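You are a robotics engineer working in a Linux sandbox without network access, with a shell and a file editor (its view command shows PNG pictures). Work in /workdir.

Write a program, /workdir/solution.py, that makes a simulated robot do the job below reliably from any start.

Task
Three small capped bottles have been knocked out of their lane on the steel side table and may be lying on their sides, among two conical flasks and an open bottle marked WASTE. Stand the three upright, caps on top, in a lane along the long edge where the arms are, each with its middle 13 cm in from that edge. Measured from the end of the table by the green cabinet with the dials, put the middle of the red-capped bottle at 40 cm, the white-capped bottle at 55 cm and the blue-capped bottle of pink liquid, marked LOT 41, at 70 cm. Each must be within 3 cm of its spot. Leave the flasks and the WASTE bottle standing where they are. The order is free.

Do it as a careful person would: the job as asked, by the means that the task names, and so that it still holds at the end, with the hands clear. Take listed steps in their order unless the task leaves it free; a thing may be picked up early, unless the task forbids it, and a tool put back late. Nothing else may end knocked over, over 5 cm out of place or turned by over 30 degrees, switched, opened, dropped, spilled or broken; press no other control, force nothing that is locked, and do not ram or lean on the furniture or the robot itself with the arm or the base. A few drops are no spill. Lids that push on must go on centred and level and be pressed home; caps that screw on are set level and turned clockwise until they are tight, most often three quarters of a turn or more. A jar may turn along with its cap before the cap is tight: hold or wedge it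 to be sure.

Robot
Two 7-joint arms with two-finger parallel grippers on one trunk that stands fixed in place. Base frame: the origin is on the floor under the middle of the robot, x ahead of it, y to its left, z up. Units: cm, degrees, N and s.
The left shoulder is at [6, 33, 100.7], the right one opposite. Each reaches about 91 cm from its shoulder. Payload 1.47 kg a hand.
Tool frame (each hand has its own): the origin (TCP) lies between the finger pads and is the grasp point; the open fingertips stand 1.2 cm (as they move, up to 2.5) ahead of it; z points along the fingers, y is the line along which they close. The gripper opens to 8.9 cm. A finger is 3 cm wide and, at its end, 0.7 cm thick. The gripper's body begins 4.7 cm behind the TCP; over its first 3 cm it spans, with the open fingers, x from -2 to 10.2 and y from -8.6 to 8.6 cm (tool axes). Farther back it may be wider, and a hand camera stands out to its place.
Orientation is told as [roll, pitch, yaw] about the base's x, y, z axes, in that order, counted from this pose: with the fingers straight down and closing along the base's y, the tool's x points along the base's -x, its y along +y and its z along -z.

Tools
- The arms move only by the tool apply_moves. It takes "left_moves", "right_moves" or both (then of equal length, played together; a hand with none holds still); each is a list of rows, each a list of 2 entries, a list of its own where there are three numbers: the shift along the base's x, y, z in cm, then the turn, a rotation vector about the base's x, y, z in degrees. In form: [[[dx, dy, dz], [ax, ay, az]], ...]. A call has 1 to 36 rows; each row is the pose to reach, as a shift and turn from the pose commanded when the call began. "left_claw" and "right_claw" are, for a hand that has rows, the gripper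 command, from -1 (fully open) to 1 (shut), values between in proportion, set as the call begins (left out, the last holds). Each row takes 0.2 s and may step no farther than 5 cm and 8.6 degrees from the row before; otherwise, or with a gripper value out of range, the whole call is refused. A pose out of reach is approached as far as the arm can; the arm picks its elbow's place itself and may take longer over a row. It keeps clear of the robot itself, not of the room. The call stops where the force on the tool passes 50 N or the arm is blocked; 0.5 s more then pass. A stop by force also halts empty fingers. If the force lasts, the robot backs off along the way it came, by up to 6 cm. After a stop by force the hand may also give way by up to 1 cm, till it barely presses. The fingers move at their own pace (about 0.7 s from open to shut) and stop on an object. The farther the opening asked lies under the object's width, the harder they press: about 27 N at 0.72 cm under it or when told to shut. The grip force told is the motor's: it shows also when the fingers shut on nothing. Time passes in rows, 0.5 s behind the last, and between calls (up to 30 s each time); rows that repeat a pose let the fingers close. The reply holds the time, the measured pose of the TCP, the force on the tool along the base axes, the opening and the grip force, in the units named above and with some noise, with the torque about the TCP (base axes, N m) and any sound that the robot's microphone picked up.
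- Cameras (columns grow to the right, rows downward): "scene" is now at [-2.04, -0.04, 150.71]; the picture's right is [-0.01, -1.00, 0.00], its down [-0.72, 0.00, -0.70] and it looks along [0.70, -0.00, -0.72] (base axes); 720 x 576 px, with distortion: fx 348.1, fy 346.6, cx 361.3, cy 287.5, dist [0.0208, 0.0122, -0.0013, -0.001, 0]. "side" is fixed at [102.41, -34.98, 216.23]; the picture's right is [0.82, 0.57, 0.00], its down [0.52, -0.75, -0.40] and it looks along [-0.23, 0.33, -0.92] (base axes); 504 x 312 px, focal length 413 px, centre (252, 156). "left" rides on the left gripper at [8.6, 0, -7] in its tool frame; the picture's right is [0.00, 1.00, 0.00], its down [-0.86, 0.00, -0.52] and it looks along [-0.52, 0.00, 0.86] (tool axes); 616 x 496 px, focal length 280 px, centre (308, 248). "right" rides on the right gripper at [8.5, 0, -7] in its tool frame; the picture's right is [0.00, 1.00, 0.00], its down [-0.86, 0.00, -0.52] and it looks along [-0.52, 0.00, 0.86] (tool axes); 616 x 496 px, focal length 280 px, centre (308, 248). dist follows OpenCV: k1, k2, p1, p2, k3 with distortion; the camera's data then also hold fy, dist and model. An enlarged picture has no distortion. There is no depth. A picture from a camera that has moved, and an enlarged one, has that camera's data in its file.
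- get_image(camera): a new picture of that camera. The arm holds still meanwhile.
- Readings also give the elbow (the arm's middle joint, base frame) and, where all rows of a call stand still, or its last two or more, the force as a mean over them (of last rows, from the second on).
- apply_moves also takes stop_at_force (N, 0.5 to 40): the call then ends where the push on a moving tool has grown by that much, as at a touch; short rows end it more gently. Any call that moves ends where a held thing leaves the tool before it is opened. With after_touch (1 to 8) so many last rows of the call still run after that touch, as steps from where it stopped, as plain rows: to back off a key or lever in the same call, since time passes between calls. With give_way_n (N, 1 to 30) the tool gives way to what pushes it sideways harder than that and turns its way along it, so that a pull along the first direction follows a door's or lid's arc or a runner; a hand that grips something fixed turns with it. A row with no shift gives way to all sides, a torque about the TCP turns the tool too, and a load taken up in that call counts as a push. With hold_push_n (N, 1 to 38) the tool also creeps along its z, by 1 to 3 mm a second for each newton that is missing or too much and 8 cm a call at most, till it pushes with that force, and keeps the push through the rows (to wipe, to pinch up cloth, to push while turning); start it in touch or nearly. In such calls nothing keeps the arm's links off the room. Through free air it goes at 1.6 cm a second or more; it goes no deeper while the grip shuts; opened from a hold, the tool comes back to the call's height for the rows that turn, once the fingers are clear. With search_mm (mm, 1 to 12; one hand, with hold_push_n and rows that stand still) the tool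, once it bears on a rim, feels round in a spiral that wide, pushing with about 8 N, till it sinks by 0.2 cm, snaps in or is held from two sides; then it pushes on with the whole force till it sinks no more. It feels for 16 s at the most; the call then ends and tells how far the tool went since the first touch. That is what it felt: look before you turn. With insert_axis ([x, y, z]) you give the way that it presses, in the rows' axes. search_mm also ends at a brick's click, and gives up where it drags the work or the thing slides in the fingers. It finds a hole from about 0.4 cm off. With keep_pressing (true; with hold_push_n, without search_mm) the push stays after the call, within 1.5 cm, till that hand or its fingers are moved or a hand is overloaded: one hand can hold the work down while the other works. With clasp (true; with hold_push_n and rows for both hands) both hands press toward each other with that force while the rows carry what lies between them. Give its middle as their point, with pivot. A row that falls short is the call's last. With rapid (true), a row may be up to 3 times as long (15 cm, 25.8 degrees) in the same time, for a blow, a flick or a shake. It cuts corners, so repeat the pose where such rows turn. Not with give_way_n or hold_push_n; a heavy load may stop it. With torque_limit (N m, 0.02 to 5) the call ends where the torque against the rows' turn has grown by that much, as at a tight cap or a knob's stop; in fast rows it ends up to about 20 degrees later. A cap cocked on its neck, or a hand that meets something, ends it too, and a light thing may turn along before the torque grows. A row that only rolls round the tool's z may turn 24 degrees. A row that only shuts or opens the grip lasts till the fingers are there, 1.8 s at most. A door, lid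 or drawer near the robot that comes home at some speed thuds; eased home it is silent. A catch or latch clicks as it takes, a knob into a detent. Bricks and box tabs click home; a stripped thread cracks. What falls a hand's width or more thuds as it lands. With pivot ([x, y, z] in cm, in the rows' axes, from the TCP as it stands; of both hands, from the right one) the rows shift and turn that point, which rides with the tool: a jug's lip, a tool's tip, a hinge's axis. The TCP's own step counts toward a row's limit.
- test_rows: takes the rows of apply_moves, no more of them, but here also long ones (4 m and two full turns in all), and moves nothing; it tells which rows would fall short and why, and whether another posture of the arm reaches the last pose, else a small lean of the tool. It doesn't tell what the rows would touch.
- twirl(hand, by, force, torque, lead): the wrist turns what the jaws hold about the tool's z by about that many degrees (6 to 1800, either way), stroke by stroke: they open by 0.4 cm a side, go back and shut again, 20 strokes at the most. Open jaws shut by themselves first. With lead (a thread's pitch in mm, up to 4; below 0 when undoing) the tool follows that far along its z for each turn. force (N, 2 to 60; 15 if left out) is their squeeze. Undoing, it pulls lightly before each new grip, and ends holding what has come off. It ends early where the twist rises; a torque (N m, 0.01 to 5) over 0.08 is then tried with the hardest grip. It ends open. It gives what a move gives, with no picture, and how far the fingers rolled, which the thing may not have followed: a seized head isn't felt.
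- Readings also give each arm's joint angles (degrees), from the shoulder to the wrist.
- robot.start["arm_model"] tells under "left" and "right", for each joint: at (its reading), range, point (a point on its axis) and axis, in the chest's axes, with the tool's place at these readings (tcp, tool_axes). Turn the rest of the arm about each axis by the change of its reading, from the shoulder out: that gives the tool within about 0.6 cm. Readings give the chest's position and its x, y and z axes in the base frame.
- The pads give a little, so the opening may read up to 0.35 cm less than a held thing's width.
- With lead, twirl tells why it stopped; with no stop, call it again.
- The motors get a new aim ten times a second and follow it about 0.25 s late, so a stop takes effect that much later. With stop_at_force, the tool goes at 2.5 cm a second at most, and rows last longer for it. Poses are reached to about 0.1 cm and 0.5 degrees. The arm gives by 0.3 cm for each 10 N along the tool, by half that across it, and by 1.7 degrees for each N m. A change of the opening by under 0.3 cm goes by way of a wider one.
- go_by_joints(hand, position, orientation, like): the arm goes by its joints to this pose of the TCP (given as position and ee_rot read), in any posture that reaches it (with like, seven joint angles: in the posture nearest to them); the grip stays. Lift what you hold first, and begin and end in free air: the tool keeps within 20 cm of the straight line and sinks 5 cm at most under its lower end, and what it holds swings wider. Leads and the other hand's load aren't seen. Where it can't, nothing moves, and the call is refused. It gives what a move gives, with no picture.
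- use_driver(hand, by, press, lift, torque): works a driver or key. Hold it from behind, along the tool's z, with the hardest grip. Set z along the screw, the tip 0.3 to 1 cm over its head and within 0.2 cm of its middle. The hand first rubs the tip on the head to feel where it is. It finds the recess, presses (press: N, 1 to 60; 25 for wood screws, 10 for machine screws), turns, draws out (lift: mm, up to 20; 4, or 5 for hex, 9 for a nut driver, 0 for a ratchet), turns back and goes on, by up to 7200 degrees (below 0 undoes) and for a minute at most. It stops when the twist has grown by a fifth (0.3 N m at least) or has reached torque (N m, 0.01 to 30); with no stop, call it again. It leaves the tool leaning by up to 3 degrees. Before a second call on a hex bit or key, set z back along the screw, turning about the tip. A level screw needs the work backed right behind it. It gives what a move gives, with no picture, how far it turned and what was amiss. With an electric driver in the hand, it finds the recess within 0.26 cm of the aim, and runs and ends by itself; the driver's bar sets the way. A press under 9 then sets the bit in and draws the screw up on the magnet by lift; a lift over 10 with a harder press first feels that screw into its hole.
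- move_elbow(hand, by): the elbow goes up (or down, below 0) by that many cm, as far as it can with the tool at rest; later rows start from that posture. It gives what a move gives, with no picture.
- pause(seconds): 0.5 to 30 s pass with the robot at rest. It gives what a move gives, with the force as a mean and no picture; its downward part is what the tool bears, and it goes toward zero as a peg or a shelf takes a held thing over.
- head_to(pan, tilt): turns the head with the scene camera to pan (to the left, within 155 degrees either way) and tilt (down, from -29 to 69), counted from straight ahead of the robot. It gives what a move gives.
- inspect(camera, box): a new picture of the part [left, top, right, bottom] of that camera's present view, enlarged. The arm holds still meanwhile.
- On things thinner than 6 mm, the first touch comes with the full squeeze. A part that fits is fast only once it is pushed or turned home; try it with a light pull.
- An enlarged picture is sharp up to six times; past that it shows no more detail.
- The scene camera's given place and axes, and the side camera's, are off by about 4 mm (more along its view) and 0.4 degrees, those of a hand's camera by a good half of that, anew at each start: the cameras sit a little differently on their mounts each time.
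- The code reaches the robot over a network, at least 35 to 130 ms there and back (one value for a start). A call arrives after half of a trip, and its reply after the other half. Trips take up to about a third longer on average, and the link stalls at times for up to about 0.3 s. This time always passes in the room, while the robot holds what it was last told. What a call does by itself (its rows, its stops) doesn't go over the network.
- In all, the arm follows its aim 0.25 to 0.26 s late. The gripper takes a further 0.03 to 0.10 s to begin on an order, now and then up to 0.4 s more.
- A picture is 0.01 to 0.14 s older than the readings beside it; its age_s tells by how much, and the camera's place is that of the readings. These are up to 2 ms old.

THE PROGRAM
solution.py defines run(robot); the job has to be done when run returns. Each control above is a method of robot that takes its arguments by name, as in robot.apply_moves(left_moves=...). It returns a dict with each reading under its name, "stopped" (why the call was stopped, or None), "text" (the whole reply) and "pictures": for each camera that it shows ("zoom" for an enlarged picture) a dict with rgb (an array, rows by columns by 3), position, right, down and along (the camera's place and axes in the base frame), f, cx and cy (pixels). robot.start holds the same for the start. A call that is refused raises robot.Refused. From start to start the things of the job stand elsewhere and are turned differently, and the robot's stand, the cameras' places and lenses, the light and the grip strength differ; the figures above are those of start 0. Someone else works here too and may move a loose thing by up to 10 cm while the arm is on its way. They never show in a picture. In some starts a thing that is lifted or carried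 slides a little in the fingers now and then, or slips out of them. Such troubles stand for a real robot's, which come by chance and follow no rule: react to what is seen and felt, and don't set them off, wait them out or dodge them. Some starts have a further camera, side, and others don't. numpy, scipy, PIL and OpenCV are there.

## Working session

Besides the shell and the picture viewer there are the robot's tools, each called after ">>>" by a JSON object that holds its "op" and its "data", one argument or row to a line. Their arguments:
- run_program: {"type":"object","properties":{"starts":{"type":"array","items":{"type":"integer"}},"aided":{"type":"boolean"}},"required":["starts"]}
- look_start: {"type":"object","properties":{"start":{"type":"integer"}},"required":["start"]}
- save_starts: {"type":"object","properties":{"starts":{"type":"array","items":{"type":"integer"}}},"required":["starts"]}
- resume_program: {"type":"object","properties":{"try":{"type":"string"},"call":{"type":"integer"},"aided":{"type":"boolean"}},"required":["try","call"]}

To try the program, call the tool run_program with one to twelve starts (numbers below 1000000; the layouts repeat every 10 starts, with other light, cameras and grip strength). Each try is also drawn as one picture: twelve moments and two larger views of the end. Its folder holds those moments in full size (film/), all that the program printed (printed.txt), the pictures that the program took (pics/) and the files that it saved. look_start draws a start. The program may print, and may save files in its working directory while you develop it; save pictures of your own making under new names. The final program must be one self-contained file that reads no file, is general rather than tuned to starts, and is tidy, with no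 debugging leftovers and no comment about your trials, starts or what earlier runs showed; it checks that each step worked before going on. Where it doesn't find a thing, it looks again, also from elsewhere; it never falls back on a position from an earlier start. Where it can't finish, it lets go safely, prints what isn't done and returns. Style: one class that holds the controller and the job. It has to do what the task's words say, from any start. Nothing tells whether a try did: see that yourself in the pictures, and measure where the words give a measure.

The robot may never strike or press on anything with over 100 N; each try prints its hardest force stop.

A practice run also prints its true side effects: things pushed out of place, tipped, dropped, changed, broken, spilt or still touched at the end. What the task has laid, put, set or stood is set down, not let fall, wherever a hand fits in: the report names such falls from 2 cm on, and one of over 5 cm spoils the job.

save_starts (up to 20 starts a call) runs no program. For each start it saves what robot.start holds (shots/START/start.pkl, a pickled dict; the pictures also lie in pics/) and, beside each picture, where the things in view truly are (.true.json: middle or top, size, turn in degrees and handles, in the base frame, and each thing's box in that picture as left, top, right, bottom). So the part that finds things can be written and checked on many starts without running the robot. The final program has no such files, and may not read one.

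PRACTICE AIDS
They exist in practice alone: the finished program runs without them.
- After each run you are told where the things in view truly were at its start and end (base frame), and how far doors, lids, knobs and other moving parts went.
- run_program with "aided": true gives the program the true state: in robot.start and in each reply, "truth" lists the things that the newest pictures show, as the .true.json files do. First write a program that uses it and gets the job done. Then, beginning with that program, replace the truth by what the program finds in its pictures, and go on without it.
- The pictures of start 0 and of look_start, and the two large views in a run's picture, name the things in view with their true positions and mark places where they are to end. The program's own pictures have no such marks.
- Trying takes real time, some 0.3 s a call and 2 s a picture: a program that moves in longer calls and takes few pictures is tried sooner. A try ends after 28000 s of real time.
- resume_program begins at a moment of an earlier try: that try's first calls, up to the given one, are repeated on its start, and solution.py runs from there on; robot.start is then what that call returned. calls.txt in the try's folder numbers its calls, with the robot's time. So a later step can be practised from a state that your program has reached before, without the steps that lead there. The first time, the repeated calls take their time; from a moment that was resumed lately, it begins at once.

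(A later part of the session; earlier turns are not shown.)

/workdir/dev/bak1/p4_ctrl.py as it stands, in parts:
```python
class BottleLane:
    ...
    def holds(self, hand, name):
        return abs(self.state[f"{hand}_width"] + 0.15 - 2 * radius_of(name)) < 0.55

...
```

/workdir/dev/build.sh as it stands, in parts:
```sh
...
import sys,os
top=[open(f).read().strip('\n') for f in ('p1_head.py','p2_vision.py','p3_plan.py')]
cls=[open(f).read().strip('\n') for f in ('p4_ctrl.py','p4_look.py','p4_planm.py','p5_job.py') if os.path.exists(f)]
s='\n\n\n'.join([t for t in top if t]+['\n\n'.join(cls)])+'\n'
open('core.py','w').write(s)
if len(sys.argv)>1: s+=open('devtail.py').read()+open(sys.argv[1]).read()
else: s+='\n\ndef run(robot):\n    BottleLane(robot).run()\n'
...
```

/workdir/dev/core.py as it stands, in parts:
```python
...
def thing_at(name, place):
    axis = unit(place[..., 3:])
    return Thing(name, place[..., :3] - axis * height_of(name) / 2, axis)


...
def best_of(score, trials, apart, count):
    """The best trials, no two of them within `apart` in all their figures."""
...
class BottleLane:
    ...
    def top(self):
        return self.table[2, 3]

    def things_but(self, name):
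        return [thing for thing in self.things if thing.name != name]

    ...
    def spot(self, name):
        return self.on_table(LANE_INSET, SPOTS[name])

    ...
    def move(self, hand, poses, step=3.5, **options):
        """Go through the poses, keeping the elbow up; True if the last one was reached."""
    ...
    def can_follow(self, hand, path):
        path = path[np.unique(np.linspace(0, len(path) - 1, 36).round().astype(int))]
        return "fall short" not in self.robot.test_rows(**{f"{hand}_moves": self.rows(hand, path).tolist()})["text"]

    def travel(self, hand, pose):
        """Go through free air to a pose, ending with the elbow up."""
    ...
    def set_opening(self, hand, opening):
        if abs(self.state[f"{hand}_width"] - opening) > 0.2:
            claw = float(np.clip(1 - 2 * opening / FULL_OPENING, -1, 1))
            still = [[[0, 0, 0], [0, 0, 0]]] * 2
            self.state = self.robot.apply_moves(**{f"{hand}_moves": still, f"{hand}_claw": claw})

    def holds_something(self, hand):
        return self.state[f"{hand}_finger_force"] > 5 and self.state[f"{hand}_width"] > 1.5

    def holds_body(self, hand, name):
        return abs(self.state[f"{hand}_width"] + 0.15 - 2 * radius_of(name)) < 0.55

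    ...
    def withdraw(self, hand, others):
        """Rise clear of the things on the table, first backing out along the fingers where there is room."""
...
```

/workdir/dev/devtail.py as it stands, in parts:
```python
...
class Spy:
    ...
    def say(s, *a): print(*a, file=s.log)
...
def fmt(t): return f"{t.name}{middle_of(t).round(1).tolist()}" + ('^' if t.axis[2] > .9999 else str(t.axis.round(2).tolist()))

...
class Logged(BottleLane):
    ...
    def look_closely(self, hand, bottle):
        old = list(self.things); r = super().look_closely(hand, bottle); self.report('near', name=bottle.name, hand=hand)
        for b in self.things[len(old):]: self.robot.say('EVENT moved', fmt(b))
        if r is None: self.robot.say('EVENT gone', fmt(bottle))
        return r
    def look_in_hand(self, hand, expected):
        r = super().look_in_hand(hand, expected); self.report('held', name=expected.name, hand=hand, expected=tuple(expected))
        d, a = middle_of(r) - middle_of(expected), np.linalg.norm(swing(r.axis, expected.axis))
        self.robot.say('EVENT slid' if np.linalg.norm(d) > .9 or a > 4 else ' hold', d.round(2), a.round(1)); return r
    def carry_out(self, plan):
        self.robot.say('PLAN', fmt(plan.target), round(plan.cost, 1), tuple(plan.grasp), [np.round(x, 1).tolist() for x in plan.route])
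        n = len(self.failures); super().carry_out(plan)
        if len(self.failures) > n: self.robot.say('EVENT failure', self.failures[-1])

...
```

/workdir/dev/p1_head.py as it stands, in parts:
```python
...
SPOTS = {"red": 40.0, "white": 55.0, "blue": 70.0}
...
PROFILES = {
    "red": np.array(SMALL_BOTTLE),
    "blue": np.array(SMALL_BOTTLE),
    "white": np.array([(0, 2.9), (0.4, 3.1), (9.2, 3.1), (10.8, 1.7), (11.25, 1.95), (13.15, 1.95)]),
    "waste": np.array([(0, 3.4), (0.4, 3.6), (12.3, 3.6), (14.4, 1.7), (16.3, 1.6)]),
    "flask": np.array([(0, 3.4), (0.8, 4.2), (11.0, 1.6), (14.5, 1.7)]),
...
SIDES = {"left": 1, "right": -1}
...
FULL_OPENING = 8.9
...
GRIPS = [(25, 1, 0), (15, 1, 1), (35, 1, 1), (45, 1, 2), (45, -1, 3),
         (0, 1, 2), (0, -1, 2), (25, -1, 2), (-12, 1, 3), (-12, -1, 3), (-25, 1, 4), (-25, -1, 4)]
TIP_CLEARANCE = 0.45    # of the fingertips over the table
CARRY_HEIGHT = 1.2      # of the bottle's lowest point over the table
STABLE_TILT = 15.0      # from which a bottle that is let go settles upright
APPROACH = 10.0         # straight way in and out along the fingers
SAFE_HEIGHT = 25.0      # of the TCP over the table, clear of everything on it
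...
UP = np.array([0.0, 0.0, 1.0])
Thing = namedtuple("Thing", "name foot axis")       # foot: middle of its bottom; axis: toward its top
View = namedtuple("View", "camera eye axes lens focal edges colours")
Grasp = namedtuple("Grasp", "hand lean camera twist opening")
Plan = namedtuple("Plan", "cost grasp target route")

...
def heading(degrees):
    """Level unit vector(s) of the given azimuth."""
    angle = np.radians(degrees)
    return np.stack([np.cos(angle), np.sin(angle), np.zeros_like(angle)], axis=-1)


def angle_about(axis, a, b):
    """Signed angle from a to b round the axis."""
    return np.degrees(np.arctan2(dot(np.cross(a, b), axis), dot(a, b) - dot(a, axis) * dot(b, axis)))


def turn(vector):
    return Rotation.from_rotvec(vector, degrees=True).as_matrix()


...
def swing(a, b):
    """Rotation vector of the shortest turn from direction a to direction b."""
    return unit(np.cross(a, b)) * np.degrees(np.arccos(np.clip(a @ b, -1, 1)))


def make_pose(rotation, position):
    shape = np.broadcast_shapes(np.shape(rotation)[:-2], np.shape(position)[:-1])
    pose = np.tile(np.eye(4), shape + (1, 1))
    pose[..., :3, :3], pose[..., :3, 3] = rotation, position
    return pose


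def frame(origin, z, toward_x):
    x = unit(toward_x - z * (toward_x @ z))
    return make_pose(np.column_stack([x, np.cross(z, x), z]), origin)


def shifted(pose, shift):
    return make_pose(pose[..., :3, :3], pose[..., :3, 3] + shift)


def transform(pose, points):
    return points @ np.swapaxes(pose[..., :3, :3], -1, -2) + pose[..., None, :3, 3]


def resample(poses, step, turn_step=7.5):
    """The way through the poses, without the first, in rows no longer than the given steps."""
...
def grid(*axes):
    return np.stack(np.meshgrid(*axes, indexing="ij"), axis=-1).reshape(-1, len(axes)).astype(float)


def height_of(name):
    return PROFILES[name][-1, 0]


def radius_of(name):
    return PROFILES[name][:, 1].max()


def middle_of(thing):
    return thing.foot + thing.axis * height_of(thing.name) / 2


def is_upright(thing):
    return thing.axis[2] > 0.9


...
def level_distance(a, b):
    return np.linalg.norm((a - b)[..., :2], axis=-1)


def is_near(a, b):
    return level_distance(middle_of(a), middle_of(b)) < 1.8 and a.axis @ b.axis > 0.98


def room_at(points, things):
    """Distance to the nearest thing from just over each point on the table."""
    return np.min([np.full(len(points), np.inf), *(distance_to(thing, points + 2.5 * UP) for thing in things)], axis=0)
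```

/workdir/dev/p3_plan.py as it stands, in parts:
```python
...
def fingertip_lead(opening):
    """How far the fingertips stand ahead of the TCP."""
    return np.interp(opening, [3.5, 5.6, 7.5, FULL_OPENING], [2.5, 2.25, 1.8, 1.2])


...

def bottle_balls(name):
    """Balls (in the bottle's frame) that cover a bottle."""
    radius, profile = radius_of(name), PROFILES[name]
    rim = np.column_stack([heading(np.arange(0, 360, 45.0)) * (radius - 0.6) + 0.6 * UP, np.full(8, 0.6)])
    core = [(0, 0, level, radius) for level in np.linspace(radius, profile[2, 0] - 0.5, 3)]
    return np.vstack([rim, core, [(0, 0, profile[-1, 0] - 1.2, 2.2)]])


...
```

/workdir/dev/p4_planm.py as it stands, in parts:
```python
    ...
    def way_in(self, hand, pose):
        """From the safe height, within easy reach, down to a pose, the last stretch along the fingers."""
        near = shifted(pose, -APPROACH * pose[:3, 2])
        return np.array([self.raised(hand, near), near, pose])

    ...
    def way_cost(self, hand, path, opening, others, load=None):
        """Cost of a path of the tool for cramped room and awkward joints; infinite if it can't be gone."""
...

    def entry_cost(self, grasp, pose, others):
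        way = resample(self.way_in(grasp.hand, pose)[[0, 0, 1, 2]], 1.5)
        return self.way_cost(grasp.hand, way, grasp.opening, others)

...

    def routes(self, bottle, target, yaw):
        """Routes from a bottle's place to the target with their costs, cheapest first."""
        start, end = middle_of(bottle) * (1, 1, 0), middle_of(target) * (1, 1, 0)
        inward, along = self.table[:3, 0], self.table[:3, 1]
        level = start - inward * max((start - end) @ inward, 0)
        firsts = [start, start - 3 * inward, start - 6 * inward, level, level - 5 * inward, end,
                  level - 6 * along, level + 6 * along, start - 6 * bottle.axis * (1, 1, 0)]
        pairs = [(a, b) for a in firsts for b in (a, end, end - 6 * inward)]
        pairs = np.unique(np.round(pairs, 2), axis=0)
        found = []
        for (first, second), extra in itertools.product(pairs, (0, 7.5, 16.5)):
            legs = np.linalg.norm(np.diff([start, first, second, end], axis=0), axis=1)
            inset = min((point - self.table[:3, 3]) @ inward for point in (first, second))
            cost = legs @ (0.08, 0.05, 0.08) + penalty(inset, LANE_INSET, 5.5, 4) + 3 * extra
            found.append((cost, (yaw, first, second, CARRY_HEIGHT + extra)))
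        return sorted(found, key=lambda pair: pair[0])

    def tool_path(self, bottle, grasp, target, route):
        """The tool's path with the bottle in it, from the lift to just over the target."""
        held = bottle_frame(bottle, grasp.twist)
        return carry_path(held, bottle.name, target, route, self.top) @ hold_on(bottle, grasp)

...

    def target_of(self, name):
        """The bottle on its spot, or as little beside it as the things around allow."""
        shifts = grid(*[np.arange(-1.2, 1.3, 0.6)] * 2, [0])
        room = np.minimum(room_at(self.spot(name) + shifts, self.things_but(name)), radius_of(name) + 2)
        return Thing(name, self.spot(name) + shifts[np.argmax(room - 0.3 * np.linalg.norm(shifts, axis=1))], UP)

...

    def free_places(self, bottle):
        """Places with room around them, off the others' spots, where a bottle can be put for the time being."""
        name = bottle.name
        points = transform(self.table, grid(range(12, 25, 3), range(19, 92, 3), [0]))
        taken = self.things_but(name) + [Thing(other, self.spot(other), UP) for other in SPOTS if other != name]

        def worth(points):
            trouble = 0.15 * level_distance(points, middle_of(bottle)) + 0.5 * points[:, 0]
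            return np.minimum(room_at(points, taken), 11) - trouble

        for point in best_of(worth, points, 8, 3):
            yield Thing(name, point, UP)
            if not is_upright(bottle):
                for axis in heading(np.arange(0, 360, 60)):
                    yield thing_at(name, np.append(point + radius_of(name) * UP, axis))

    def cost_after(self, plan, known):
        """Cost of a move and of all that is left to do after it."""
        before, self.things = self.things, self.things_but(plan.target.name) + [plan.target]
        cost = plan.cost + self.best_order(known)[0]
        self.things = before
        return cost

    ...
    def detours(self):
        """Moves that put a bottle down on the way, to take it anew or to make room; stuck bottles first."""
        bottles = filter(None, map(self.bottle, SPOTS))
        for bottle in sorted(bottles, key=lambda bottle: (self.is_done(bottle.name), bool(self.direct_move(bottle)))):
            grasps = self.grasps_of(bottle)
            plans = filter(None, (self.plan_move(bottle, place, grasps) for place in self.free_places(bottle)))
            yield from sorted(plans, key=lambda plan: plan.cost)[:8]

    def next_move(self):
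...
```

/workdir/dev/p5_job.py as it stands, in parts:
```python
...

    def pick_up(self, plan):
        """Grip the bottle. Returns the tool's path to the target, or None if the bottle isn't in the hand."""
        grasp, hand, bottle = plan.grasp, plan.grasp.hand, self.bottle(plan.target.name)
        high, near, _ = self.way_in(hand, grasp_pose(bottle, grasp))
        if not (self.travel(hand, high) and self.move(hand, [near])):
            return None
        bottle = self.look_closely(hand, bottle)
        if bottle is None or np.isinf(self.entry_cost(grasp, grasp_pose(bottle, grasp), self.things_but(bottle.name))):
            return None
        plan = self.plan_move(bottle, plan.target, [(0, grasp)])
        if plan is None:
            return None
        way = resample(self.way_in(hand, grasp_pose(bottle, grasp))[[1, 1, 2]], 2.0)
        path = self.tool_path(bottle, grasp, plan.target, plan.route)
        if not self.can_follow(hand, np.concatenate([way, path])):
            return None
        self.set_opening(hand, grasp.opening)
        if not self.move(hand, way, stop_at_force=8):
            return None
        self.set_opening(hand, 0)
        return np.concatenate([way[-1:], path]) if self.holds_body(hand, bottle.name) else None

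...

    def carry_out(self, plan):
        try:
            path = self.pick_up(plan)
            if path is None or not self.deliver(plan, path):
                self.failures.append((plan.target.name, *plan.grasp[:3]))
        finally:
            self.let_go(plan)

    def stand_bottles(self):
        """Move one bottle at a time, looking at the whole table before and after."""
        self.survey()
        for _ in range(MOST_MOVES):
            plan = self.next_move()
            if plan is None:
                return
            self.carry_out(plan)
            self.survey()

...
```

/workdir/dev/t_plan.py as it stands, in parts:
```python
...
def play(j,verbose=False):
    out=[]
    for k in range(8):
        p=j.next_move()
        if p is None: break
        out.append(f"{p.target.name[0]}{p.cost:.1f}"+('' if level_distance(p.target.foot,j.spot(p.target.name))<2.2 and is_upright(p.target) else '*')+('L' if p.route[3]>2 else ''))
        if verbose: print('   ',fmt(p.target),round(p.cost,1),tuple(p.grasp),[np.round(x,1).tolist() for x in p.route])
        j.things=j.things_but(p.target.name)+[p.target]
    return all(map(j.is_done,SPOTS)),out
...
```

```bash
cd /workdir/runs && awk '/PLAN white/{exit} 1' 015_start3005/log.txt | cut -c1-235 | sed -E 's/ J \[.*E \[[^]]*\]//' | head -90; echo ....; awk '/PLAN red/{p=1} p' 015_start3008/log.txt | head -12 | cut -c1-250
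```

```text
  2.5 go_by l [46.0, 31.0, 115.7] w 8.87 g 0.1 Fz 0.5
  4.9 go_by r [45.9, -31.0, 115.7] w 8.87 g 0.1 Fz -0.2
  6.0 head_ r [46.0, -31.0, 115.7] w 8.87 g 0.0 Fz 0.5
TABLE (array([ 52.04, -51.08,  85.41]), np.float64(0.18))
 SEEN table 
   saved g000_table red[75.4, -30.2, 87.8][-1.0, 0.0, 0.0] white[75.1, -14.0, 88.1][-1.0, -0.02, 0.0] blue[78.6, 3.7, 87.7][-1.0, 0.0, 0.0]
 SEEN survey red[75.4, -30.2, 88.2][-1.0, -0.01, 0.0] 0.64; blue[78.4, 3.8, 88.2][-1.0, -0.02, 0.0] 0.65; waste[90.5, -12.6, 93.6]^ 0.32; white[74.8, -13.9, 88.5][-1.0, -0.04, 0.0] 0.33; flask[88.4, 4.4, 92.7]^ 0.28; flask[84.8, -29.6,
   saved g001_survey red[75.4, -30.2, 87.8][-1.0, 0.0, 0.0] white[75.1, -14.0, 88.1][-1.0, -0.02, 0.0] blue[78.6, 3.7, 87.7][-1.0, 0.0, 0.0]
 SEEN survey red[75.4, -30.2, 88.2][-1.0, -0.03, 0.0] 0.64; blue[78.4, 3.8, 88.2][-1.0, 0.0, 0.0] 0.65; waste[90.5, -12.6, 93.6]^ 0.32; white[74.8, -14.0, 88.5][-1.0, -0.04, 0.0] 0.33; flask[84.8, -29.6, 92.7]^ 0.28; flask[88.4, 4.4, 9
   saved g002_survey red[75.4, -30.2, 87.8][-1.0, 0.0, 0.0] white[75.1, -14.0, 88.1][-1.0, -0.02, 0.0] blue[78.6, 3.7, 87.7][-1.0, 0.0, 0.0]
PLAN blue[64.8, 19.0, 91.2]^ 2.8 ('left', 25, 1, 0, 8.9) [90.0, [64.8, 9.8, 0.0], [64.8, 19.0, 0.0], 1.2]
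  36.0 go_by l [70.6, 5.7, 110.4] w 8.87 g 0.0 Fz 0.2
  37.3 apply l [74.4, 3.8, 97.6] w 8.87 g 0.1 Fz 0.1
 SEEN near red[75.3, -30.3, 88.2][-1.0, 0.0, 0.0] 0.44; waste[90.4, -12.9, 93.6]^ 0.26; white[74.7, -14.2, 88.5][-1.0, -0.04, 0.0] 0.27; flask[84.6, -29.7, 92.7]^ 0.22; flask[88.0, 4.1, 92.7]^ 0.18; blue[78.3, 3.6, 88.2][-1.0, 0.0, 0.0
   saved g003_near red[75.4, -30.2, 87.8][-1.0, 0.0, 0.0] white[75.1, -14.0, 88.1][-1.0, -0.02, 0.0] blue[78.6, 3.7, 87.7][-1.0, 0.0, 0.0]
EVENT misled by [-4.   3.5  0. ]
  test_rows every row is in reach
  45.6 apply l [73.9, 7.0, 89.8] w 8.9 g 0.3 Fz 1.7 !! TOUCH
  47.1 apply l [69.7, 7.2, 98.7] w 8.87 g 0.0 Fz 0.0
  48.6 apply l [69.6, 7.1, 110.5] w 8.87 g 0.1 Fz 0.6
EVENT failure ('blue', 'left', 25, 1)
  51.0 go_by l [45.9, 31.0, 115.6] w 8.87 g 0.1 Fz -0.1
 SEEN survey red[75.4, -30.1, 88.2][-1.0, -0.02, 0.0] 0.64; blue[79.4, 3.2, 88.2][-1.0, 0.09, 0.0] 0.64; waste[90.5, -12.6, 93.6]^ 0.32; white[74.8, -13.9, 88.5][-1.0, -0.04, 0.0] 0.33; flask[89.2, 4.6, 92.7]^ 0.30; flask[84.8, -29.7, 
   saved g004_survey red[75.4, -30.2, 87.8][-1.0, 0.0, 0.0] white[75.1, -14.0, 88.1][-1.0, -0.02, 0.0] blue[79.6, 3.0, 87.8][-1.0, 0.0, 0.0]
PLAN blue[64.8, 19.0, 91.2]^ 4.5 ('left', 35, 1, 0, 8.9) [90.0, [64.9, -2.9, 0.0], [64.8, 19.0, 0.0], 1.2]
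  75.7 go_by l [73.7, 3.8, 110.5] w 8.87 g 0.1 Fz -0.2
  77.8 apply l [73.5, 3.5, 96.9] w 8.87 g 0.1 Fz 0.5
 SEEN near red[75.4, -30.3, 88.2][-1.0, -0.02, 0.0] 0.44; waste[90.5, -12.9, 93.6]^ 0.29; white[74.7, -14.1, 88.5][-1.0, -0.04, 0.0] 0.28; flask[89.7, 4.3, 92.7]^ 0.20; flask[84.7, -29.7, 92.7]^ 0.24; blue[79.0, 2.9, 88.2][-1.0, 0.09, 
   saved g005_near red[75.4, -30.2, 87.8][-1.0, 0.0, 0.0] white[75.1, -14.0, 88.1][-1.0, -0.02, 0.0] blue[79.6, 3.0, 87.8][-0.99, 0.12, 0.0]
EVENT misled by [-3.1 -0.2  0. ]
  test_rows every row is in reach
  85.1 apply l [76.2, 2.8, 88.3] w 8.87 g 0.0 Fz 0.3
  86.9 apply l [76.2, 2.8, 88.3] w 5.59 g 23.8 Fz 1.5
  89.4 apply l [68.8, 6.6, 91.6] w 5.59 g 24.1 Fz -2.3
  91.5 apply l [66.7, 13.1, 93.2] w 5.59 g 23.9 Fz -0.2
  93.8 apply l [64.7, 19.2, 92.4] w 5.59 g 23.0 Fz -0.1
 SEEN held blue[64.3, 20.0, 89.7][0.38, -0.81, 0.44] 0.58
   saved g006_held red[75.4, -30.2, 87.8][-1.0, 0.0, 0.0] white[75.1, -14.0, 88.1][-1.0, -0.02, 0.0] blue[64.3, 20.0, 89.8][0.44, -0.8, 0.42]
EVENT slid [-0.54  1.02 -2.73] 63.9
  97.0 apply l [67.0, 13.1, 95.1] w 5.59 g 23.3 Fz -1.7
  99.3 apply l [69.0, 5.8, 93.3] w 5.59 g 22.9 Fz -1.4
  101.6 apply l [76.0, 2.9, 90.6] w 5.59 g 23.4 Fz -2.2
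  103.0 apply l [76.0, 2.7, 90.2] w 5.59 g 23.4 Fz -1.3 !! TOUCH
  104.3 apply l [76.0, 2.7, 90.2] w 8.87 g 0.0 Fz 0.0
  106.1 apply l [70.2, 3.2, 98.3] w 8.87 g 0.0 Fz -1.1
  107.4 apply l [70.2, 3.1, 110.4] w 8.87 g 0.1 Fz -0.5
EVENT failure ('blue', 'left', 35, 1)
  110.0 go_by l [46.0, 31.0, 115.7] w 8.87 g 0.1 Fz 0.3
 SEEN survey red[75.4, -30.2, 88.2][-1.0, -0.01, 0.0] 0.64; blue[83.8, 2.6, 88.2][-0.99, -0.16, 0.0] 0.65; waste[90.5, -12.6, 93.6]^ 0.32; white[74.8, -13.9, 88.5][-1.0, -0.03, 0.0] 0.33; flask[96.0, 5.8, 92.7]^ 0.31; flask[84.8, -29.6
   saved g007_survey red[75.4, -30.2, 87.8][-1.0, 0.0, 0.0] white[75.1, -14.0, 88.1][-1.0, -0.02, 0.0] blue[84.1, 2.4, 87.9][0.44, -0.8, 0.42]
PLAN blue[64.8, 19.0, 91.2]^ 6.7 ('left', 45, -1, 0, 8.9) [75.0, [64.8, 8.5, 0.0], [64.8, 19.0, 0.0], 1.2]
  136.4 go_by l [75.5, 1.5, 110.4] w 8.87 g 0.0 Fz -1.6
  138.1 apply l [75.7, 1.5, 95.5] w 8.87 g 0.1 Fz -0.3
 SEEN near red[75.3, -30.3, 88.2][-1.0, -0.02, 0.0] 0.44; waste[90.7, -12.9, 93.6]^ 0.25; white[74.8, -14.0, 88.5][-1.0, -0.04, 0.0] 0.27; flask[96.0, 5.8, 92.7]^ 0.26; flask[84.8, -29.6, 92.7]^ 0.22; blue[83.6, 2.5, 88.2][-0.99, -0.15
   saved g008_near red[75.4, -30.2, 87.8][-1.0, 0.0, 0.0] white[75.1, -14.0, 88.1][-1.0, -0.02, 0.0] blue[83.9, 2.5, 87.8][-0.99, -0.16, 0.0]
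EVENT misled by [-2.3  0.8  0. ]
  test_rows every row is in reach
  145.2 apply l [80.2, 3.1, 88.5] w 8.87 g 0.0 Fz 0.6
  146.5 apply l [80.2, 3.1, 88.5] w 5.34 g 24.3 Fz -0.5
  149.2 apply l [71.4, 8.3, 92.5] w 0.01 g 13.6 Fz 0.5 !! stopped in row 11 (left hand): the held thing left the tool; the commanded pose is now the measured one
  150.8 apply l [69.1, 6.7, 102.1] w 0.01 g 14.2 Fz -0.3
  152.7 apply l [64.2, 9.2, 110.3] w 0.01 g 13.7 Fz -0.7
  155.0 apply l [64.2, 9.2, 110.3] w 8.87 g 0.1 Fz 0.6
EVENT failure ('blue', 'left', 45, -1)
  158.7 go_by l [46.0, 31.0, 115.7] w 8.87 g 0.1 Fz 0.6
 SEEN survey red[75.4, -30.1, 88.2][-1.0, -0.03, 0.0] 0.64; blue[77.2, 8.5, 88.2][-1.0, -0.07, 0.0] 0.67; waste[90.5, -12.6, 93.6]^ 0.32; white[74.8, -13.9, 88.5][-1.0, -0.04, 0.0] 0.33; flask[96.0, 5.8, 92.7]^ 0.36; flask[84.8, -29.7,
   saved g009_survey red[75.4, -30.2, 87.8][-1.0, 0.0, 0.0] white[75.1, -14.0, 88.1][-1.0, -0.02, 0.0] blue[77.5, 8.3, 87.8][-1.0, -0.04, 0.0]
PLAN blue[64.8, 19.0, 91.2]^ 5.7 ('left', 15, 1, 0, 8.9) [90.0, [64.8, 14.5, 0.0], [64.8, 19.0, 0.0], 1.2]
  184.6 go_by l [67.6, 11.3, 110.4] w 8.87 g 0.0 Fz 0.6
  186.2 apply l [74.6, 8.3, 98.0] w 8.87 g 0.0 Fz -1.2
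 SEEN near red[75.3, -30.3, 88.2][-1.0, -0.01, 0.0] 0.44; waste[90.6, -13.0, 93.6]^ 0.27; white[74.8, -14.1, 88.5][-1.0, -0.03, 0.0] 0.25; flask[95.9, 5.6, 92.7]^ 0.23; flask[84.6, -29.8, 92.7]^ 0.22; blue[77.1, 8.1, 88.2][-1.0, -0.06,
   saved g010_near red[75.4, -30.2, 87.8][-1.0, 0.0, 0.0] white[75.1, -14.0, 88.1][-1.0, -0.02, 0.0] blue[77.5, 8.3, 87.8][-1.0, -0.04, 0.0]
  test_rows every row is in reach
  192.4 apply l [77.3, 8.1, 88.6] w 8.87 g 0.1 Fz -0.3
  193.8 apply l [77.3, 8.1, 88.5] w 5.42 g 24.2 Fz 0.9
  196.3 apply l [65.0, 14.5, 90.3] w 5.42 g 23.8 Fz -2.8
  198.8 apply l [65.0, 16.9, 92.8] w 5.42 g 23.8 Fz -2.2
  201.1 apply l [64.8, 19.2, 92.4] w 5.42 g 23.2 Fz -2.6
 SEEN held blue[65.0, 18.9, 92.2][0.01, -0.02, 1.0] 0.69
   saved g011_held red[75.4, -30.2, 87.8][-1.0, 0.0, 0.0] white[75.1, -14.0, 88.1][-1.0, -0.02, 0.0] blue[65.0, 18.6, 92.1][-0.02, -0.02, 1.0]
 hold [ 0.19 -0.01 -0.19] 0.9
  202.7 apply l [64.5, 19.2, 92.4] w 5.42 g 24.0 Fz -2.5
  204.8 apply l [64.6, 19.2, 90.9] w 5.42 g 24.0 Fz -1.1 !! TOUCH
  206.2 apply l [64.6, 19.2, 90.9] w 8.82 g 0.1 Fz -0.4
  207.9 apply l [61.5, 28.4, 93.2] w 8.82 g 0.1 Fz -0.9
  209.4 apply l [61.5, 28.2, 110.4] w 8.82 g 0.1 Fz 0.5
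  211.4 go_by l [46.0, 31.0, 115.8] w 8.82 g 0.1 Fz 1.9
 SEEN survey red[75.4, -30.2, 88.2][-1.0, -0.02, 0.0] 0.64; blue[64.6, 18.6, 91.2]^ 0.72; waste[90.5, -12.6, 93.6]^ 0.32; white[74.9, -13.9, 88.5][-1.0, -0.03, 0.0] 0.33; flask[96.0, 5.8, 92.7]^ 0.34; flask[84.8, -29.7, 92.7]^ 0.27
   saved g012_survey red[75.4, -30.2, 87.8][-1.0, 0.0, 0.0] white[75.1, -14.0, 88.1][-1.0, -0.02, 0.0] blue[64.8, 18.5, 90.7]^
....
PLAN red[64.0, -27.7, 87.6][0.59, -0.8, 0.0] 12.5 ('right', 25, 1, 10, 8.9) [123.1, [70.6, -26.8, 0.0], [64.0, -27.7, 0.0], 1.2]
  87.8 go_by r [66.5, -27.8, 109.8] w 8.9 g 0.1 Fz 0.4 J [-1, 6, 5, 97, 5, 52, 168] E [15, -33, 129]
  89.2 apply r [66.5, -27.7, 96.8] w 8.9 g 0.1 Fz 0.5 J [5, 11, 0, 113, 7, 32, 166] E [16, -32, 128]
 SEEN near blue[65.0, 12.2, 87.6][-0.47, -0.88, 0.0] 0.46; waste[86.4, -9.5, 92.9]^ 0.34; white[74.3, 0.8, 87.9][-0.1, -1.0, 0.0] 0.36; flask[83.9, 7.7, 92.0]^ 0.32; flask[81.3, -26.3, 92.0]^ 0.20; red[71.1, -27.0, 87.6][-1.0, 0.01, 0.0] 0.70
   saved g008_near red[70.4, -27.1, 87.8][-1.0, 0.0, 0.0] white[74.0, 0.6, 88.0][-0.1, -0.99, 0.0] blue[65.1, 12.0, 87.7][-0.49, -0.87, 0.0]
  92.4 apply r [62.2, -28.8, 106.0] w 8.9 g 0.2 Fz 0.0 J [4, -2, -1, 113, 6, 45, 167] E [10, -33, 130]
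  93.3 apply r [62.4, -28.4, 109.8] w 8.9 g 0.1 Fz 0.1 J [4, -2, -1, 106, 5, 51, 168] E [10, -33, 130]
EVENT failure (np.str_('red'), 'right', 25, 1)
  99.2 go_by r [46.0, -31.1, 115.7] w 8.9 g 0.1 Fz -0.8 J [-18, -45, -1, 148, 74, 54, -93] E [-10, -28, 126]
 SEEN survey red[70.6, -26.8, 87.6][-1.0, -0.06, 0.0] 0.62; blue[65.2, 11.9, 87.6][-0.5, -0.87, 0.0] 0.71; waste[86.0, -9.6, 92.9]^ 0.42; white[74.0, 0.6, 87.9][-0.1, -0.99, 0.0] 0.40; flask[83.7, 7.6, 92.0]^ 0.35; flask[80.3, -26.5, 92.0]^ 0.29
   saved g009_survey red[70.4, -27.1, 87.8][-1.0, 0.0, 0.0] white[74.0, 0.6, 88.0][-0.1, -0.99, 0.0] blue[65.1, 12.0, 87.7][-0.49, -0.87, 0.0]
EVENT scrambled red[70.6, -26.8, 87.6][-1.0, -0.06, 0.0] blue[65.2, 11.9, 87.6][-0.5, -0.87, 0.0] waste[86.0, -9.6, 92.9]^ white[74.0, 0.6, 87.9][-0.1, -0.99, 0.0] flask[83.7, 7.6, 92.0]^ flask[80.3, -26.5, 92.0]^
```

```bash
cd /workdir/dev && mkdir -p bak2 && cp p*.py devtail.py bak2/ && python3 - <<'PY'
def sub(f,a,b,n=1):
    s=open(f).read(); assert s.count(a)==n,(f,a,s.count(a)); open(f,'w').write(s.replace(a,b))
def between(f,a,b,new):
    s=open(f).read(); i=s.index(a); j=s.index(b,i) if b else len(s); open(f,'w').write(s[:i]+new+s[j:])
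sub('p1_head.py','''Grasp = namedtuple("Grasp", "hand lean camera twist opening")
Plan = namedtuple("Plan", "cost grasp target route")''','''Grasp = namedtuple("Grasp", "cost hand lean camera twist opening pose")
Plan = namedtuple("Plan", "cost grasp target path")     # path: of the tool, from the lift to just over the target''')
sub('p1_head.py','''STABLE_TILT = 15.0      # from which a bottle that is let go settles upright
''','')
sub('p1_head.py','''def is_upright(thing):''','''def moved(thing, motion):
    return Thing(thing.name, motion[:3] @ (*thing.foot, 1), motion[:3, :3] @ thing.axis)


def is_upright(thing):''')
between('p3_plan.py','def bottle_balls',None,'''def bottle_balls(bottle, tool):
    """Balls (x, y, z, radius in tool axes) that cover a bottle."""
    radius, profile = radius_of(bottle.name), PROFILES[bottle.name]
    rim = np.column_stack([heading(np.arange(0, 360, 45.0)) * (radius - 0.6) + 0.6 * UP, np.full(8, 0.6)])
    core = [(0, 0, level, radius) for level in np.linspace(radius, profile[2, 0] - 0.5, 3)]
    balls = np.vstack([rim, core, [(0, 0, profile[-1, 0] - 1.2, 2.2)]])
    balls[:, :3] = transform(np.linalg.inv(tool) @ frame(bottle.foot, bottle.axis, tool[:3, 1]), balls[:, :3])
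    return balls


def grasp_pose(bottle, lean, camera, twist):
    """The tool's pose on a bottle, turned about the vertical by `twist`; as deep as a lying bottle allows."""
    radius, sin, cos = radius_of(bottle.name), np.sin(np.radians(lean)), np.cos(np.radians(lean))
    fingers = -np.array([cos, 0, sin])
    tip_drop = 1.4 * abs(sin) + fingertip_lead(2 * radius) * cos
    short_of_axis = max(0, (tip_drop + TIP_CLEARANCE - radius) / cos)
    toward_cap = height_of(bottle.name) / 2 - 5.0 if lean > 40 else -0.2
    middle = frame(middle_of(bottle), turn(twist * UP) @ bottle.axis, heading(twist) if is_upright(bottle) else UP)
    return middle @ frame(toward_cap * UP - short_of_axis * fingers, fingers, camera * UP)


def squared(bottle, tool):
    """The bottle once the closing pads have turned it square to them."""
    closing = tool[:3, 1]
    return thing_at(bottle.name, np.append(middle_of(bottle), bottle.axis - closing * (closing @ bottle.axis)))


def carry_motions(bottle, target, route, top):
    """Motions that take a bottle, step by step and low over the table, to just over the target.

    A route is (yaw, first, second, lift): the bottle's middle goes to `first`, turns on the way
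    to `second` and goes on to the target, with its lowest point `lift` over the table top.
    """
    yaw, first, second, lift = route
    tilt = swing(bottle.axis, turn(-yaw * UP) @ target.axis)
    corners = np.array([middle_of(bottle), first, second, middle_of(target)]) * (1, 1, 0)
    counts = np.linalg.norm(np.diff(corners, axis=0), axis=1) / 1.8
    counts[1] = max(counts[1], np.hypot(yaw, np.linalg.norm(tilt)) / 7.4)
    marks = np.concatenate([[0], np.cumsum(counts + 1e-3)])
    steps = np.linspace(min(0.6, marks[-1]), marks[-1], int(marks[-1]) + 2)
    share = np.interp(steps, marks, [0, 0, 1, 1])[:, None]
    rotations = turn(share * yaw * UP) @ turn(share * tilt)
    middles = np.column_stack([np.interp(steps, marks, column) for column in corners.T])
    rise = np.clip(np.abs(rotations[:, 2] @ bottle.axis), 0, 1)
    middles[:, 2] = top + lift + height_of(bottle.name) / 2 * rise + radius_of(bottle.name) * np.sqrt(1 - rise ** 2)
    motions = make_pose(rotations, middles - rotations @ middle_of(bottle))
    descent = np.linspace(0, lift - CARRY_HEIGHT, int(lift / 1.5) + 1)[:, None] * UP
    return np.concatenate([motions[:-1], shifted(motions[-1], -descent)])
''')
between('p4_planm.py','    def entry_cost','    def routes','''    def entry_cost(self, hand, pose, opening, others):
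        return self.way_cost(hand, resample(self.way_in(hand, pose)[[0, 0, 1, 2]], 1.5), opening, others)

    def grasps_of(self, bottle):
        """The possible grasps of a bottle, cheapest first."""
        others = self.things_but(bottle.name)
        twists = range(0, 360, 15) if is_upright(bottle) else (0, -5, 5, -10, 10)
        openings = (FULL_OPENING, 2 * radius_of(bottle.name) + 1.2)
        found = []
        for hand, (lean, camera, cost), twist, opening in itertools.product(SIDES, GRIPS, twists, openings):
            if is_upright(bottle) and lean <= 0:
                continue
            pose = grasp_pose(bottle, lean, camera, twist)
            cost += 2 * (opening < FULL_OPENING) + (0 if is_upright(bottle) else 0.03 * twist ** 2)
            cost += 4 * self.failures.count((bottle.name, hand, lean, camera))
            cost += self.entry_cost(hand, pose, opening, others)
            found.append(Grasp(cost, hand, lean, camera, twist, opening, pose))
        return sorted(grasp for grasp in found if np.isfinite(grasp.cost))

''')
between('p4_planm.py','    def tool_path','    def target_of','''    def endings(self, bottle, target, grasps):
        """The grasps and yaws with which a bottle can be put at the target, with their costs, cheapest first."""
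        others = self.things_but(bottle.name)
        found = []
        for grasp in grasps:
            held = squared(bottle, grasp.pose)
            needed = angle_about(UP, held.axis, target.axis) % 360 - np.array([0, 360])
            for yaw in range(-195, 196, 15) if is_upright(target) else needed[np.abs(needed) < 210]:
                rotation = turn(yaw * UP) @ turn(swing(held.axis, turn(-yaw * UP) @ target.axis))
                pose = make_pose(rotation, target.foot - rotation @ held.foot) @ grasp.pose
                cost = grasp.cost + abs(yaw) / 120 + self.entry_cost(grasp.hand, pose, grasp.opening, others)
                if np.isfinite(cost):
                    found.append((cost, grasp, yaw))
        return sorted(found, key=lambda ending: ending[0])

    def plan_move(self, bottle, target, grasps):
        """The cheapest way to bring a bottle to the target in one of the grasps, or None."""
        others = self.things_but(bottle.name)
        best = Plan(np.inf, None, None, None)
        for base, grasp, yaw in self.endings(bottle, target, grasps[:16])[:24]:
            held = squared(bottle, grasp.pose)
            load = bottle_balls(held, grasp.pose)
            for route_cost, route in self.routes(bottle, target, yaw):
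                if base + route_cost >= best.cost - 0.5:
                    break
                path = carry_motions(held, target, route, self.top) @ grasp.pose
                cost = base + route_cost + self.way_cost(grasp.hand, path, 2 * radius_of(bottle.name), others, load)
                if cost < best.cost:
                    best = Plan(cost, grasp, target, path)
        return best if best.grasp else None

''')
between('p4_planm.py','    def free_places','    def cost_after','''    def moves_aside(self, bottle, grasps):
        """Moves to places with room around them, off the others' spots, cheapest first."""
        name = bottle.name
        taken = self.things_but(name) + [Thing(other, self.spot(other), UP) for other in SPOTS if other != name]

        def worth(points):
            trouble = 0.15 * level_distance(points, middle_of(bottle)) + 0.5 * points[:, 0]
            return np.minimum(room_at(points, taken), 11) - trouble

        points = best_of(worth, transform(self.table, grid(range(12, 25, 3), range(19, 92, 3), [0])), 8, 3)
        places = [Thing(name, point, UP) for point in points]
        if bottle.axis[2] < 0.995:
            places += [thing_at(name, np.append(point + radius_of(name) * UP, axis))
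                       for point in points for axis in heading(np.arange(0, 360, 60))]
        plans = filter(None, (self.plan_move(bottle, place, grasps) for place in places))
        return sorted(plans, key=lambda plan: plan.cost)

''')
sub('p4_planm.py','''            grasps = self.grasps_of(bottle)
            plans = filter(None, (self.plan_move(bottle, place, grasps) for place in self.free_places(bottle)))
            yield from sorted(plans, key=lambda plan: plan.cost)[:8]
''','''            yield from self.moves_aside(bottle, self.grasps_of(bottle))[:8]
''')
between('p5_job.py','    def pick_up','    def stand_bottles','''    def approach(self, plan):
        """Go before the bottle and fit the plan to a closer look; None if it no longer holds."""
        grasp, hand, name = plan.grasp, plan.grasp.hand, plan.target.name
        high, near, _ = self.way_in(hand, grasp.pose)
        if not (self.travel(hand, high) and self.move(hand, [near])):
            return None
        bottle = self.look_closely(hand, self.bottle(name))
        if bottle is None:
            return None
        pose = grasp_pose(bottle, grasp.lean, grasp.camera, grasp.twist)
        cost = self.entry_cost(hand, pose, grasp.opening, self.things_but(name))
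        return self.plan_move(bottle, plan.target, [grasp._replace(cost=cost, pose=pose)])

    def carried(self, plan):
        """Where the bottle is if it sits in the hand as planned."""
        return moved(plan.target, self.pose(plan.grasp.hand) @ np.linalg.inv(shifted(plan.path[-1], -CARRY_HEIGHT * UP)))

    def grip(self, plan):
        """Go in gently and shut the fingers; True if they hold the bottle as planned."""
        hand = plan.grasp.hand
        way = resample(self.way_in(hand, plan.grasp.pose)[[1, 1, 2]], 2.0)
        if not self.can_follow(hand, np.concatenate([way, plan.path])):
            return False
        self.set_opening(hand, plan.grasp.opening)
        if not self.move(hand, way, stop_at_force=8):
            return False
        self.set_opening(hand, 0)
        expected = self.carried(plan)
        return self.holds_body(hand, expected.name) and is_near(self.look_in_hand(hand, expected), expected)

    def deliver(self, plan):
        """Carry the bottle to just over its target; True if it is seen there.

        After a slide in the fingers the way is planned anew: to the target, or else to a place to put it down.
        """
        hand, target = plan.grasp.hand, plan.target
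        for _ in range(4):
            self.move(hand, plan.path)
            if not self.holds_something(hand):
                break
            bottle = self.look_in_hand(hand, self.carried(plan))
            shift, tilt = plan.target.foot + CARRY_HEIGHT * UP - bottle.foot, swing(bottle.axis, plan.target.axis)
            if np.linalg.norm(shift * (1, 1, 0.5)) < 0.8 and np.linalg.norm(tilt) < 5:
                return plan.target is target
            grasps = [plan.grasp._replace(cost=0, pose=self.pose(hand))]
            plan = self.plan_move(bottle, plan.target, grasps) or next(iter(self.moves_aside(bottle, grasps)), None)
            if plan is None:
                break
        return False

    def let_go(self, plan):
        """Lower what the hand holds till it touches down, release it and get clear."""
        hand = plan.grasp.hand
        if self.holds_something(hand):
            pose = self.pose(hand)
            self.move(hand, [shifted(pose, (self.top + 1.5 - pose[2, 3]) * UP)], step=0.3, stop_at_force=4)
            self.set_opening(hand, plan.grasp.opening)
        self.withdraw(hand, self.things_but(plan.target.name))
        self.set_opening(hand, FULL_OPENING)

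    def carry_out(self, plan):
        try:
            fitted = self.approach(plan)
            if not (fitted and self.grip(fitted) and self.deliver(fitted)):
                self.failures.append((plan.target.name, plan.grasp.hand, plan.grasp.lean, plan.grasp.camera))
        finally:
            self.let_go(plan)

''')
sub('devtail.py',"tuple(plan.grasp), [np.round(x, 1).tolist() for x in plan.route])","tuple(plan.grasp[1:6]), len(plan.path), plan.path[:, 2, 3].max().round(1))")
sub('devtail.py','''    def carry_out(self, plan):''','''    def moves_aside(self, bottle, grasps):
        r = super().moves_aside(bottle, grasps)
        if len(grasps) == 1: self.robot.say('EVENT aside', r and (fmt(r[0].target), round(r[0].cost, 1)))
        return r
    def carry_out(self, plan):''')
sub('t_plan.py',"tuple(p.grasp),[np.round(x,1).tolist() for x in p.route]","tuple(p.grasp[1:6]),len(p.path)")
sub('t_plan.py',"p.route[3]>2","p.path[:,2,3].max()>98")
PY
./build.sh run_logged.py; export OMP_NUM_THREADS=1; (python3 t_plan.py 0 > /tmp/m1.txt & python3 t_plan.py 1 > /tmp/m2.txt; wait); cat /tmp/m1.txt /tmp/m2.txt
```

```text
962 core.py
    red[60.0, -16.0]^ 4.0 ('right', 25, 1, -5, 8.9) 28
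    white[60.0, -1.0]^ 1.1 ('left', 25, 1, 0, 8.9) 20
    blue[60.0, 14.0]^ 1.9 ('left', 25, 1, 5, 8.9) 17
0 (True, ['r4.0', 'w1.1', 'b1.9']) 24
    blue[60.0, 14.0]^ 1.9 ('left', 25, 1, 5, 8.9) 17
    white[60.0, -1.0]^ 1.2 ('right', 25, 1, 0, 8.9) 22
    red[60.0, -16.0]^ 3.4 ('right', 25, 1, -5, 8.9) 24
2 (True, ['b1.9', 'w1.2', 'r3.4']) 23
    blue[60.0, 14.0]^ 2.0 ('left', 25, 1, 0, 8.9) 22
    white[60.0, -1.0]^ 2.6 ('right', 25, 1, 0, 8.9) 21
    red[60.0, -16.0]^ 8.3 ('right', 25, 1, -10, 8.9) 17
4 (True, ['b2.0', 'w2.6', 'r8.3']) 21
    blue[60.0, 9.0]^ 1.8 ('left', 25, 1, 0, 8.9) 25
    white[60.0, -6.0]^ 2.1 ('right', 25, 1, 0, 8.9) 19
    red[60.0, -21.0]^ 6.2 ('right', 25, 1, -10, 8.9) 17
6 (True, ['b1.8', 'w2.1', 'r6.2']) 21
    blue[60.0, 14.0]^ 1.9 ('left', 25, 1, 0, 8.9) 21
    white[60.0, -1.0]^ 2.0 ('right', 25, 1, 0, 8.9) 21
    red[60.0, -16.0]^ 5.5 ('right', 25, 1, -10, 8.9) 16
8 (True, ['b1.9', 'w2.0', 'r5.5']) 20
    red[60.0, -11.0]^ 1.5 ('right', 25, 1, 0, 8.9) 21
    white[60.0, 4.0]^ 1.8 ('left', 25, 1, 0, 8.9) 21
    blue[60.0, 19.0]^ 6.3 ('left', 25, 1, 10, 8.9) 17
1 (True, ['r1.5', 'w1.8', 'b6.3']) 23
    blue[60.0, 14.0]^ 2.0 ('left', 25, 1, 5, 8.9) 17
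    white[60.0, -1.0]^ 1.3 ('right', 25, 1, 0, 8.9) 22
    red[60.0, -16.0]^ 2.0 ('right', 25, 1, -5, 8.9) 17
3 (True, ['b2.0', 'w1.3', 'r2.0']) 22
    blue[65.0, 19.0]^ 3.0 ('left', 25, 1, 0, 8.9) 27
    white[65.0, 4.0]^ 3.7 ('right', 25, 1, -5, 8.9) 32
    red[65.0, -11.0]^ 8.4 ('right', 25, 1, -10, 8.9) 31
5 (True, ['b3.0', 'w3.7', 'r8.4']) 18
    blue[65.0, 19.0]^ 3.0 ('left', 25, 1, 0, 8.9) 29
    white[65.0, 4.0]^ 3.0 ('right', 25, 1, 0, 8.9) 33
    red[65.0, -11.0]^ 6.3 ('right', 25, 1, -10, 8.9) 24
7 (True, ['b3.0', 'w3.0', 'r6.3']) 21
    blue[65.0, 14.0]^ 2.6 ('left', 25, 1, 0, 8.9) 27
    white[65.0, -1.0]^ 2.5 ('right', 25, 1, 0, 8.9) 27
    red[65.0, -16.0]^ 4.0 ('right', 25, 1, -5, 8.9) 25
9 (True, ['b2.6', 'w2.5', 'r4.0']) 21
```

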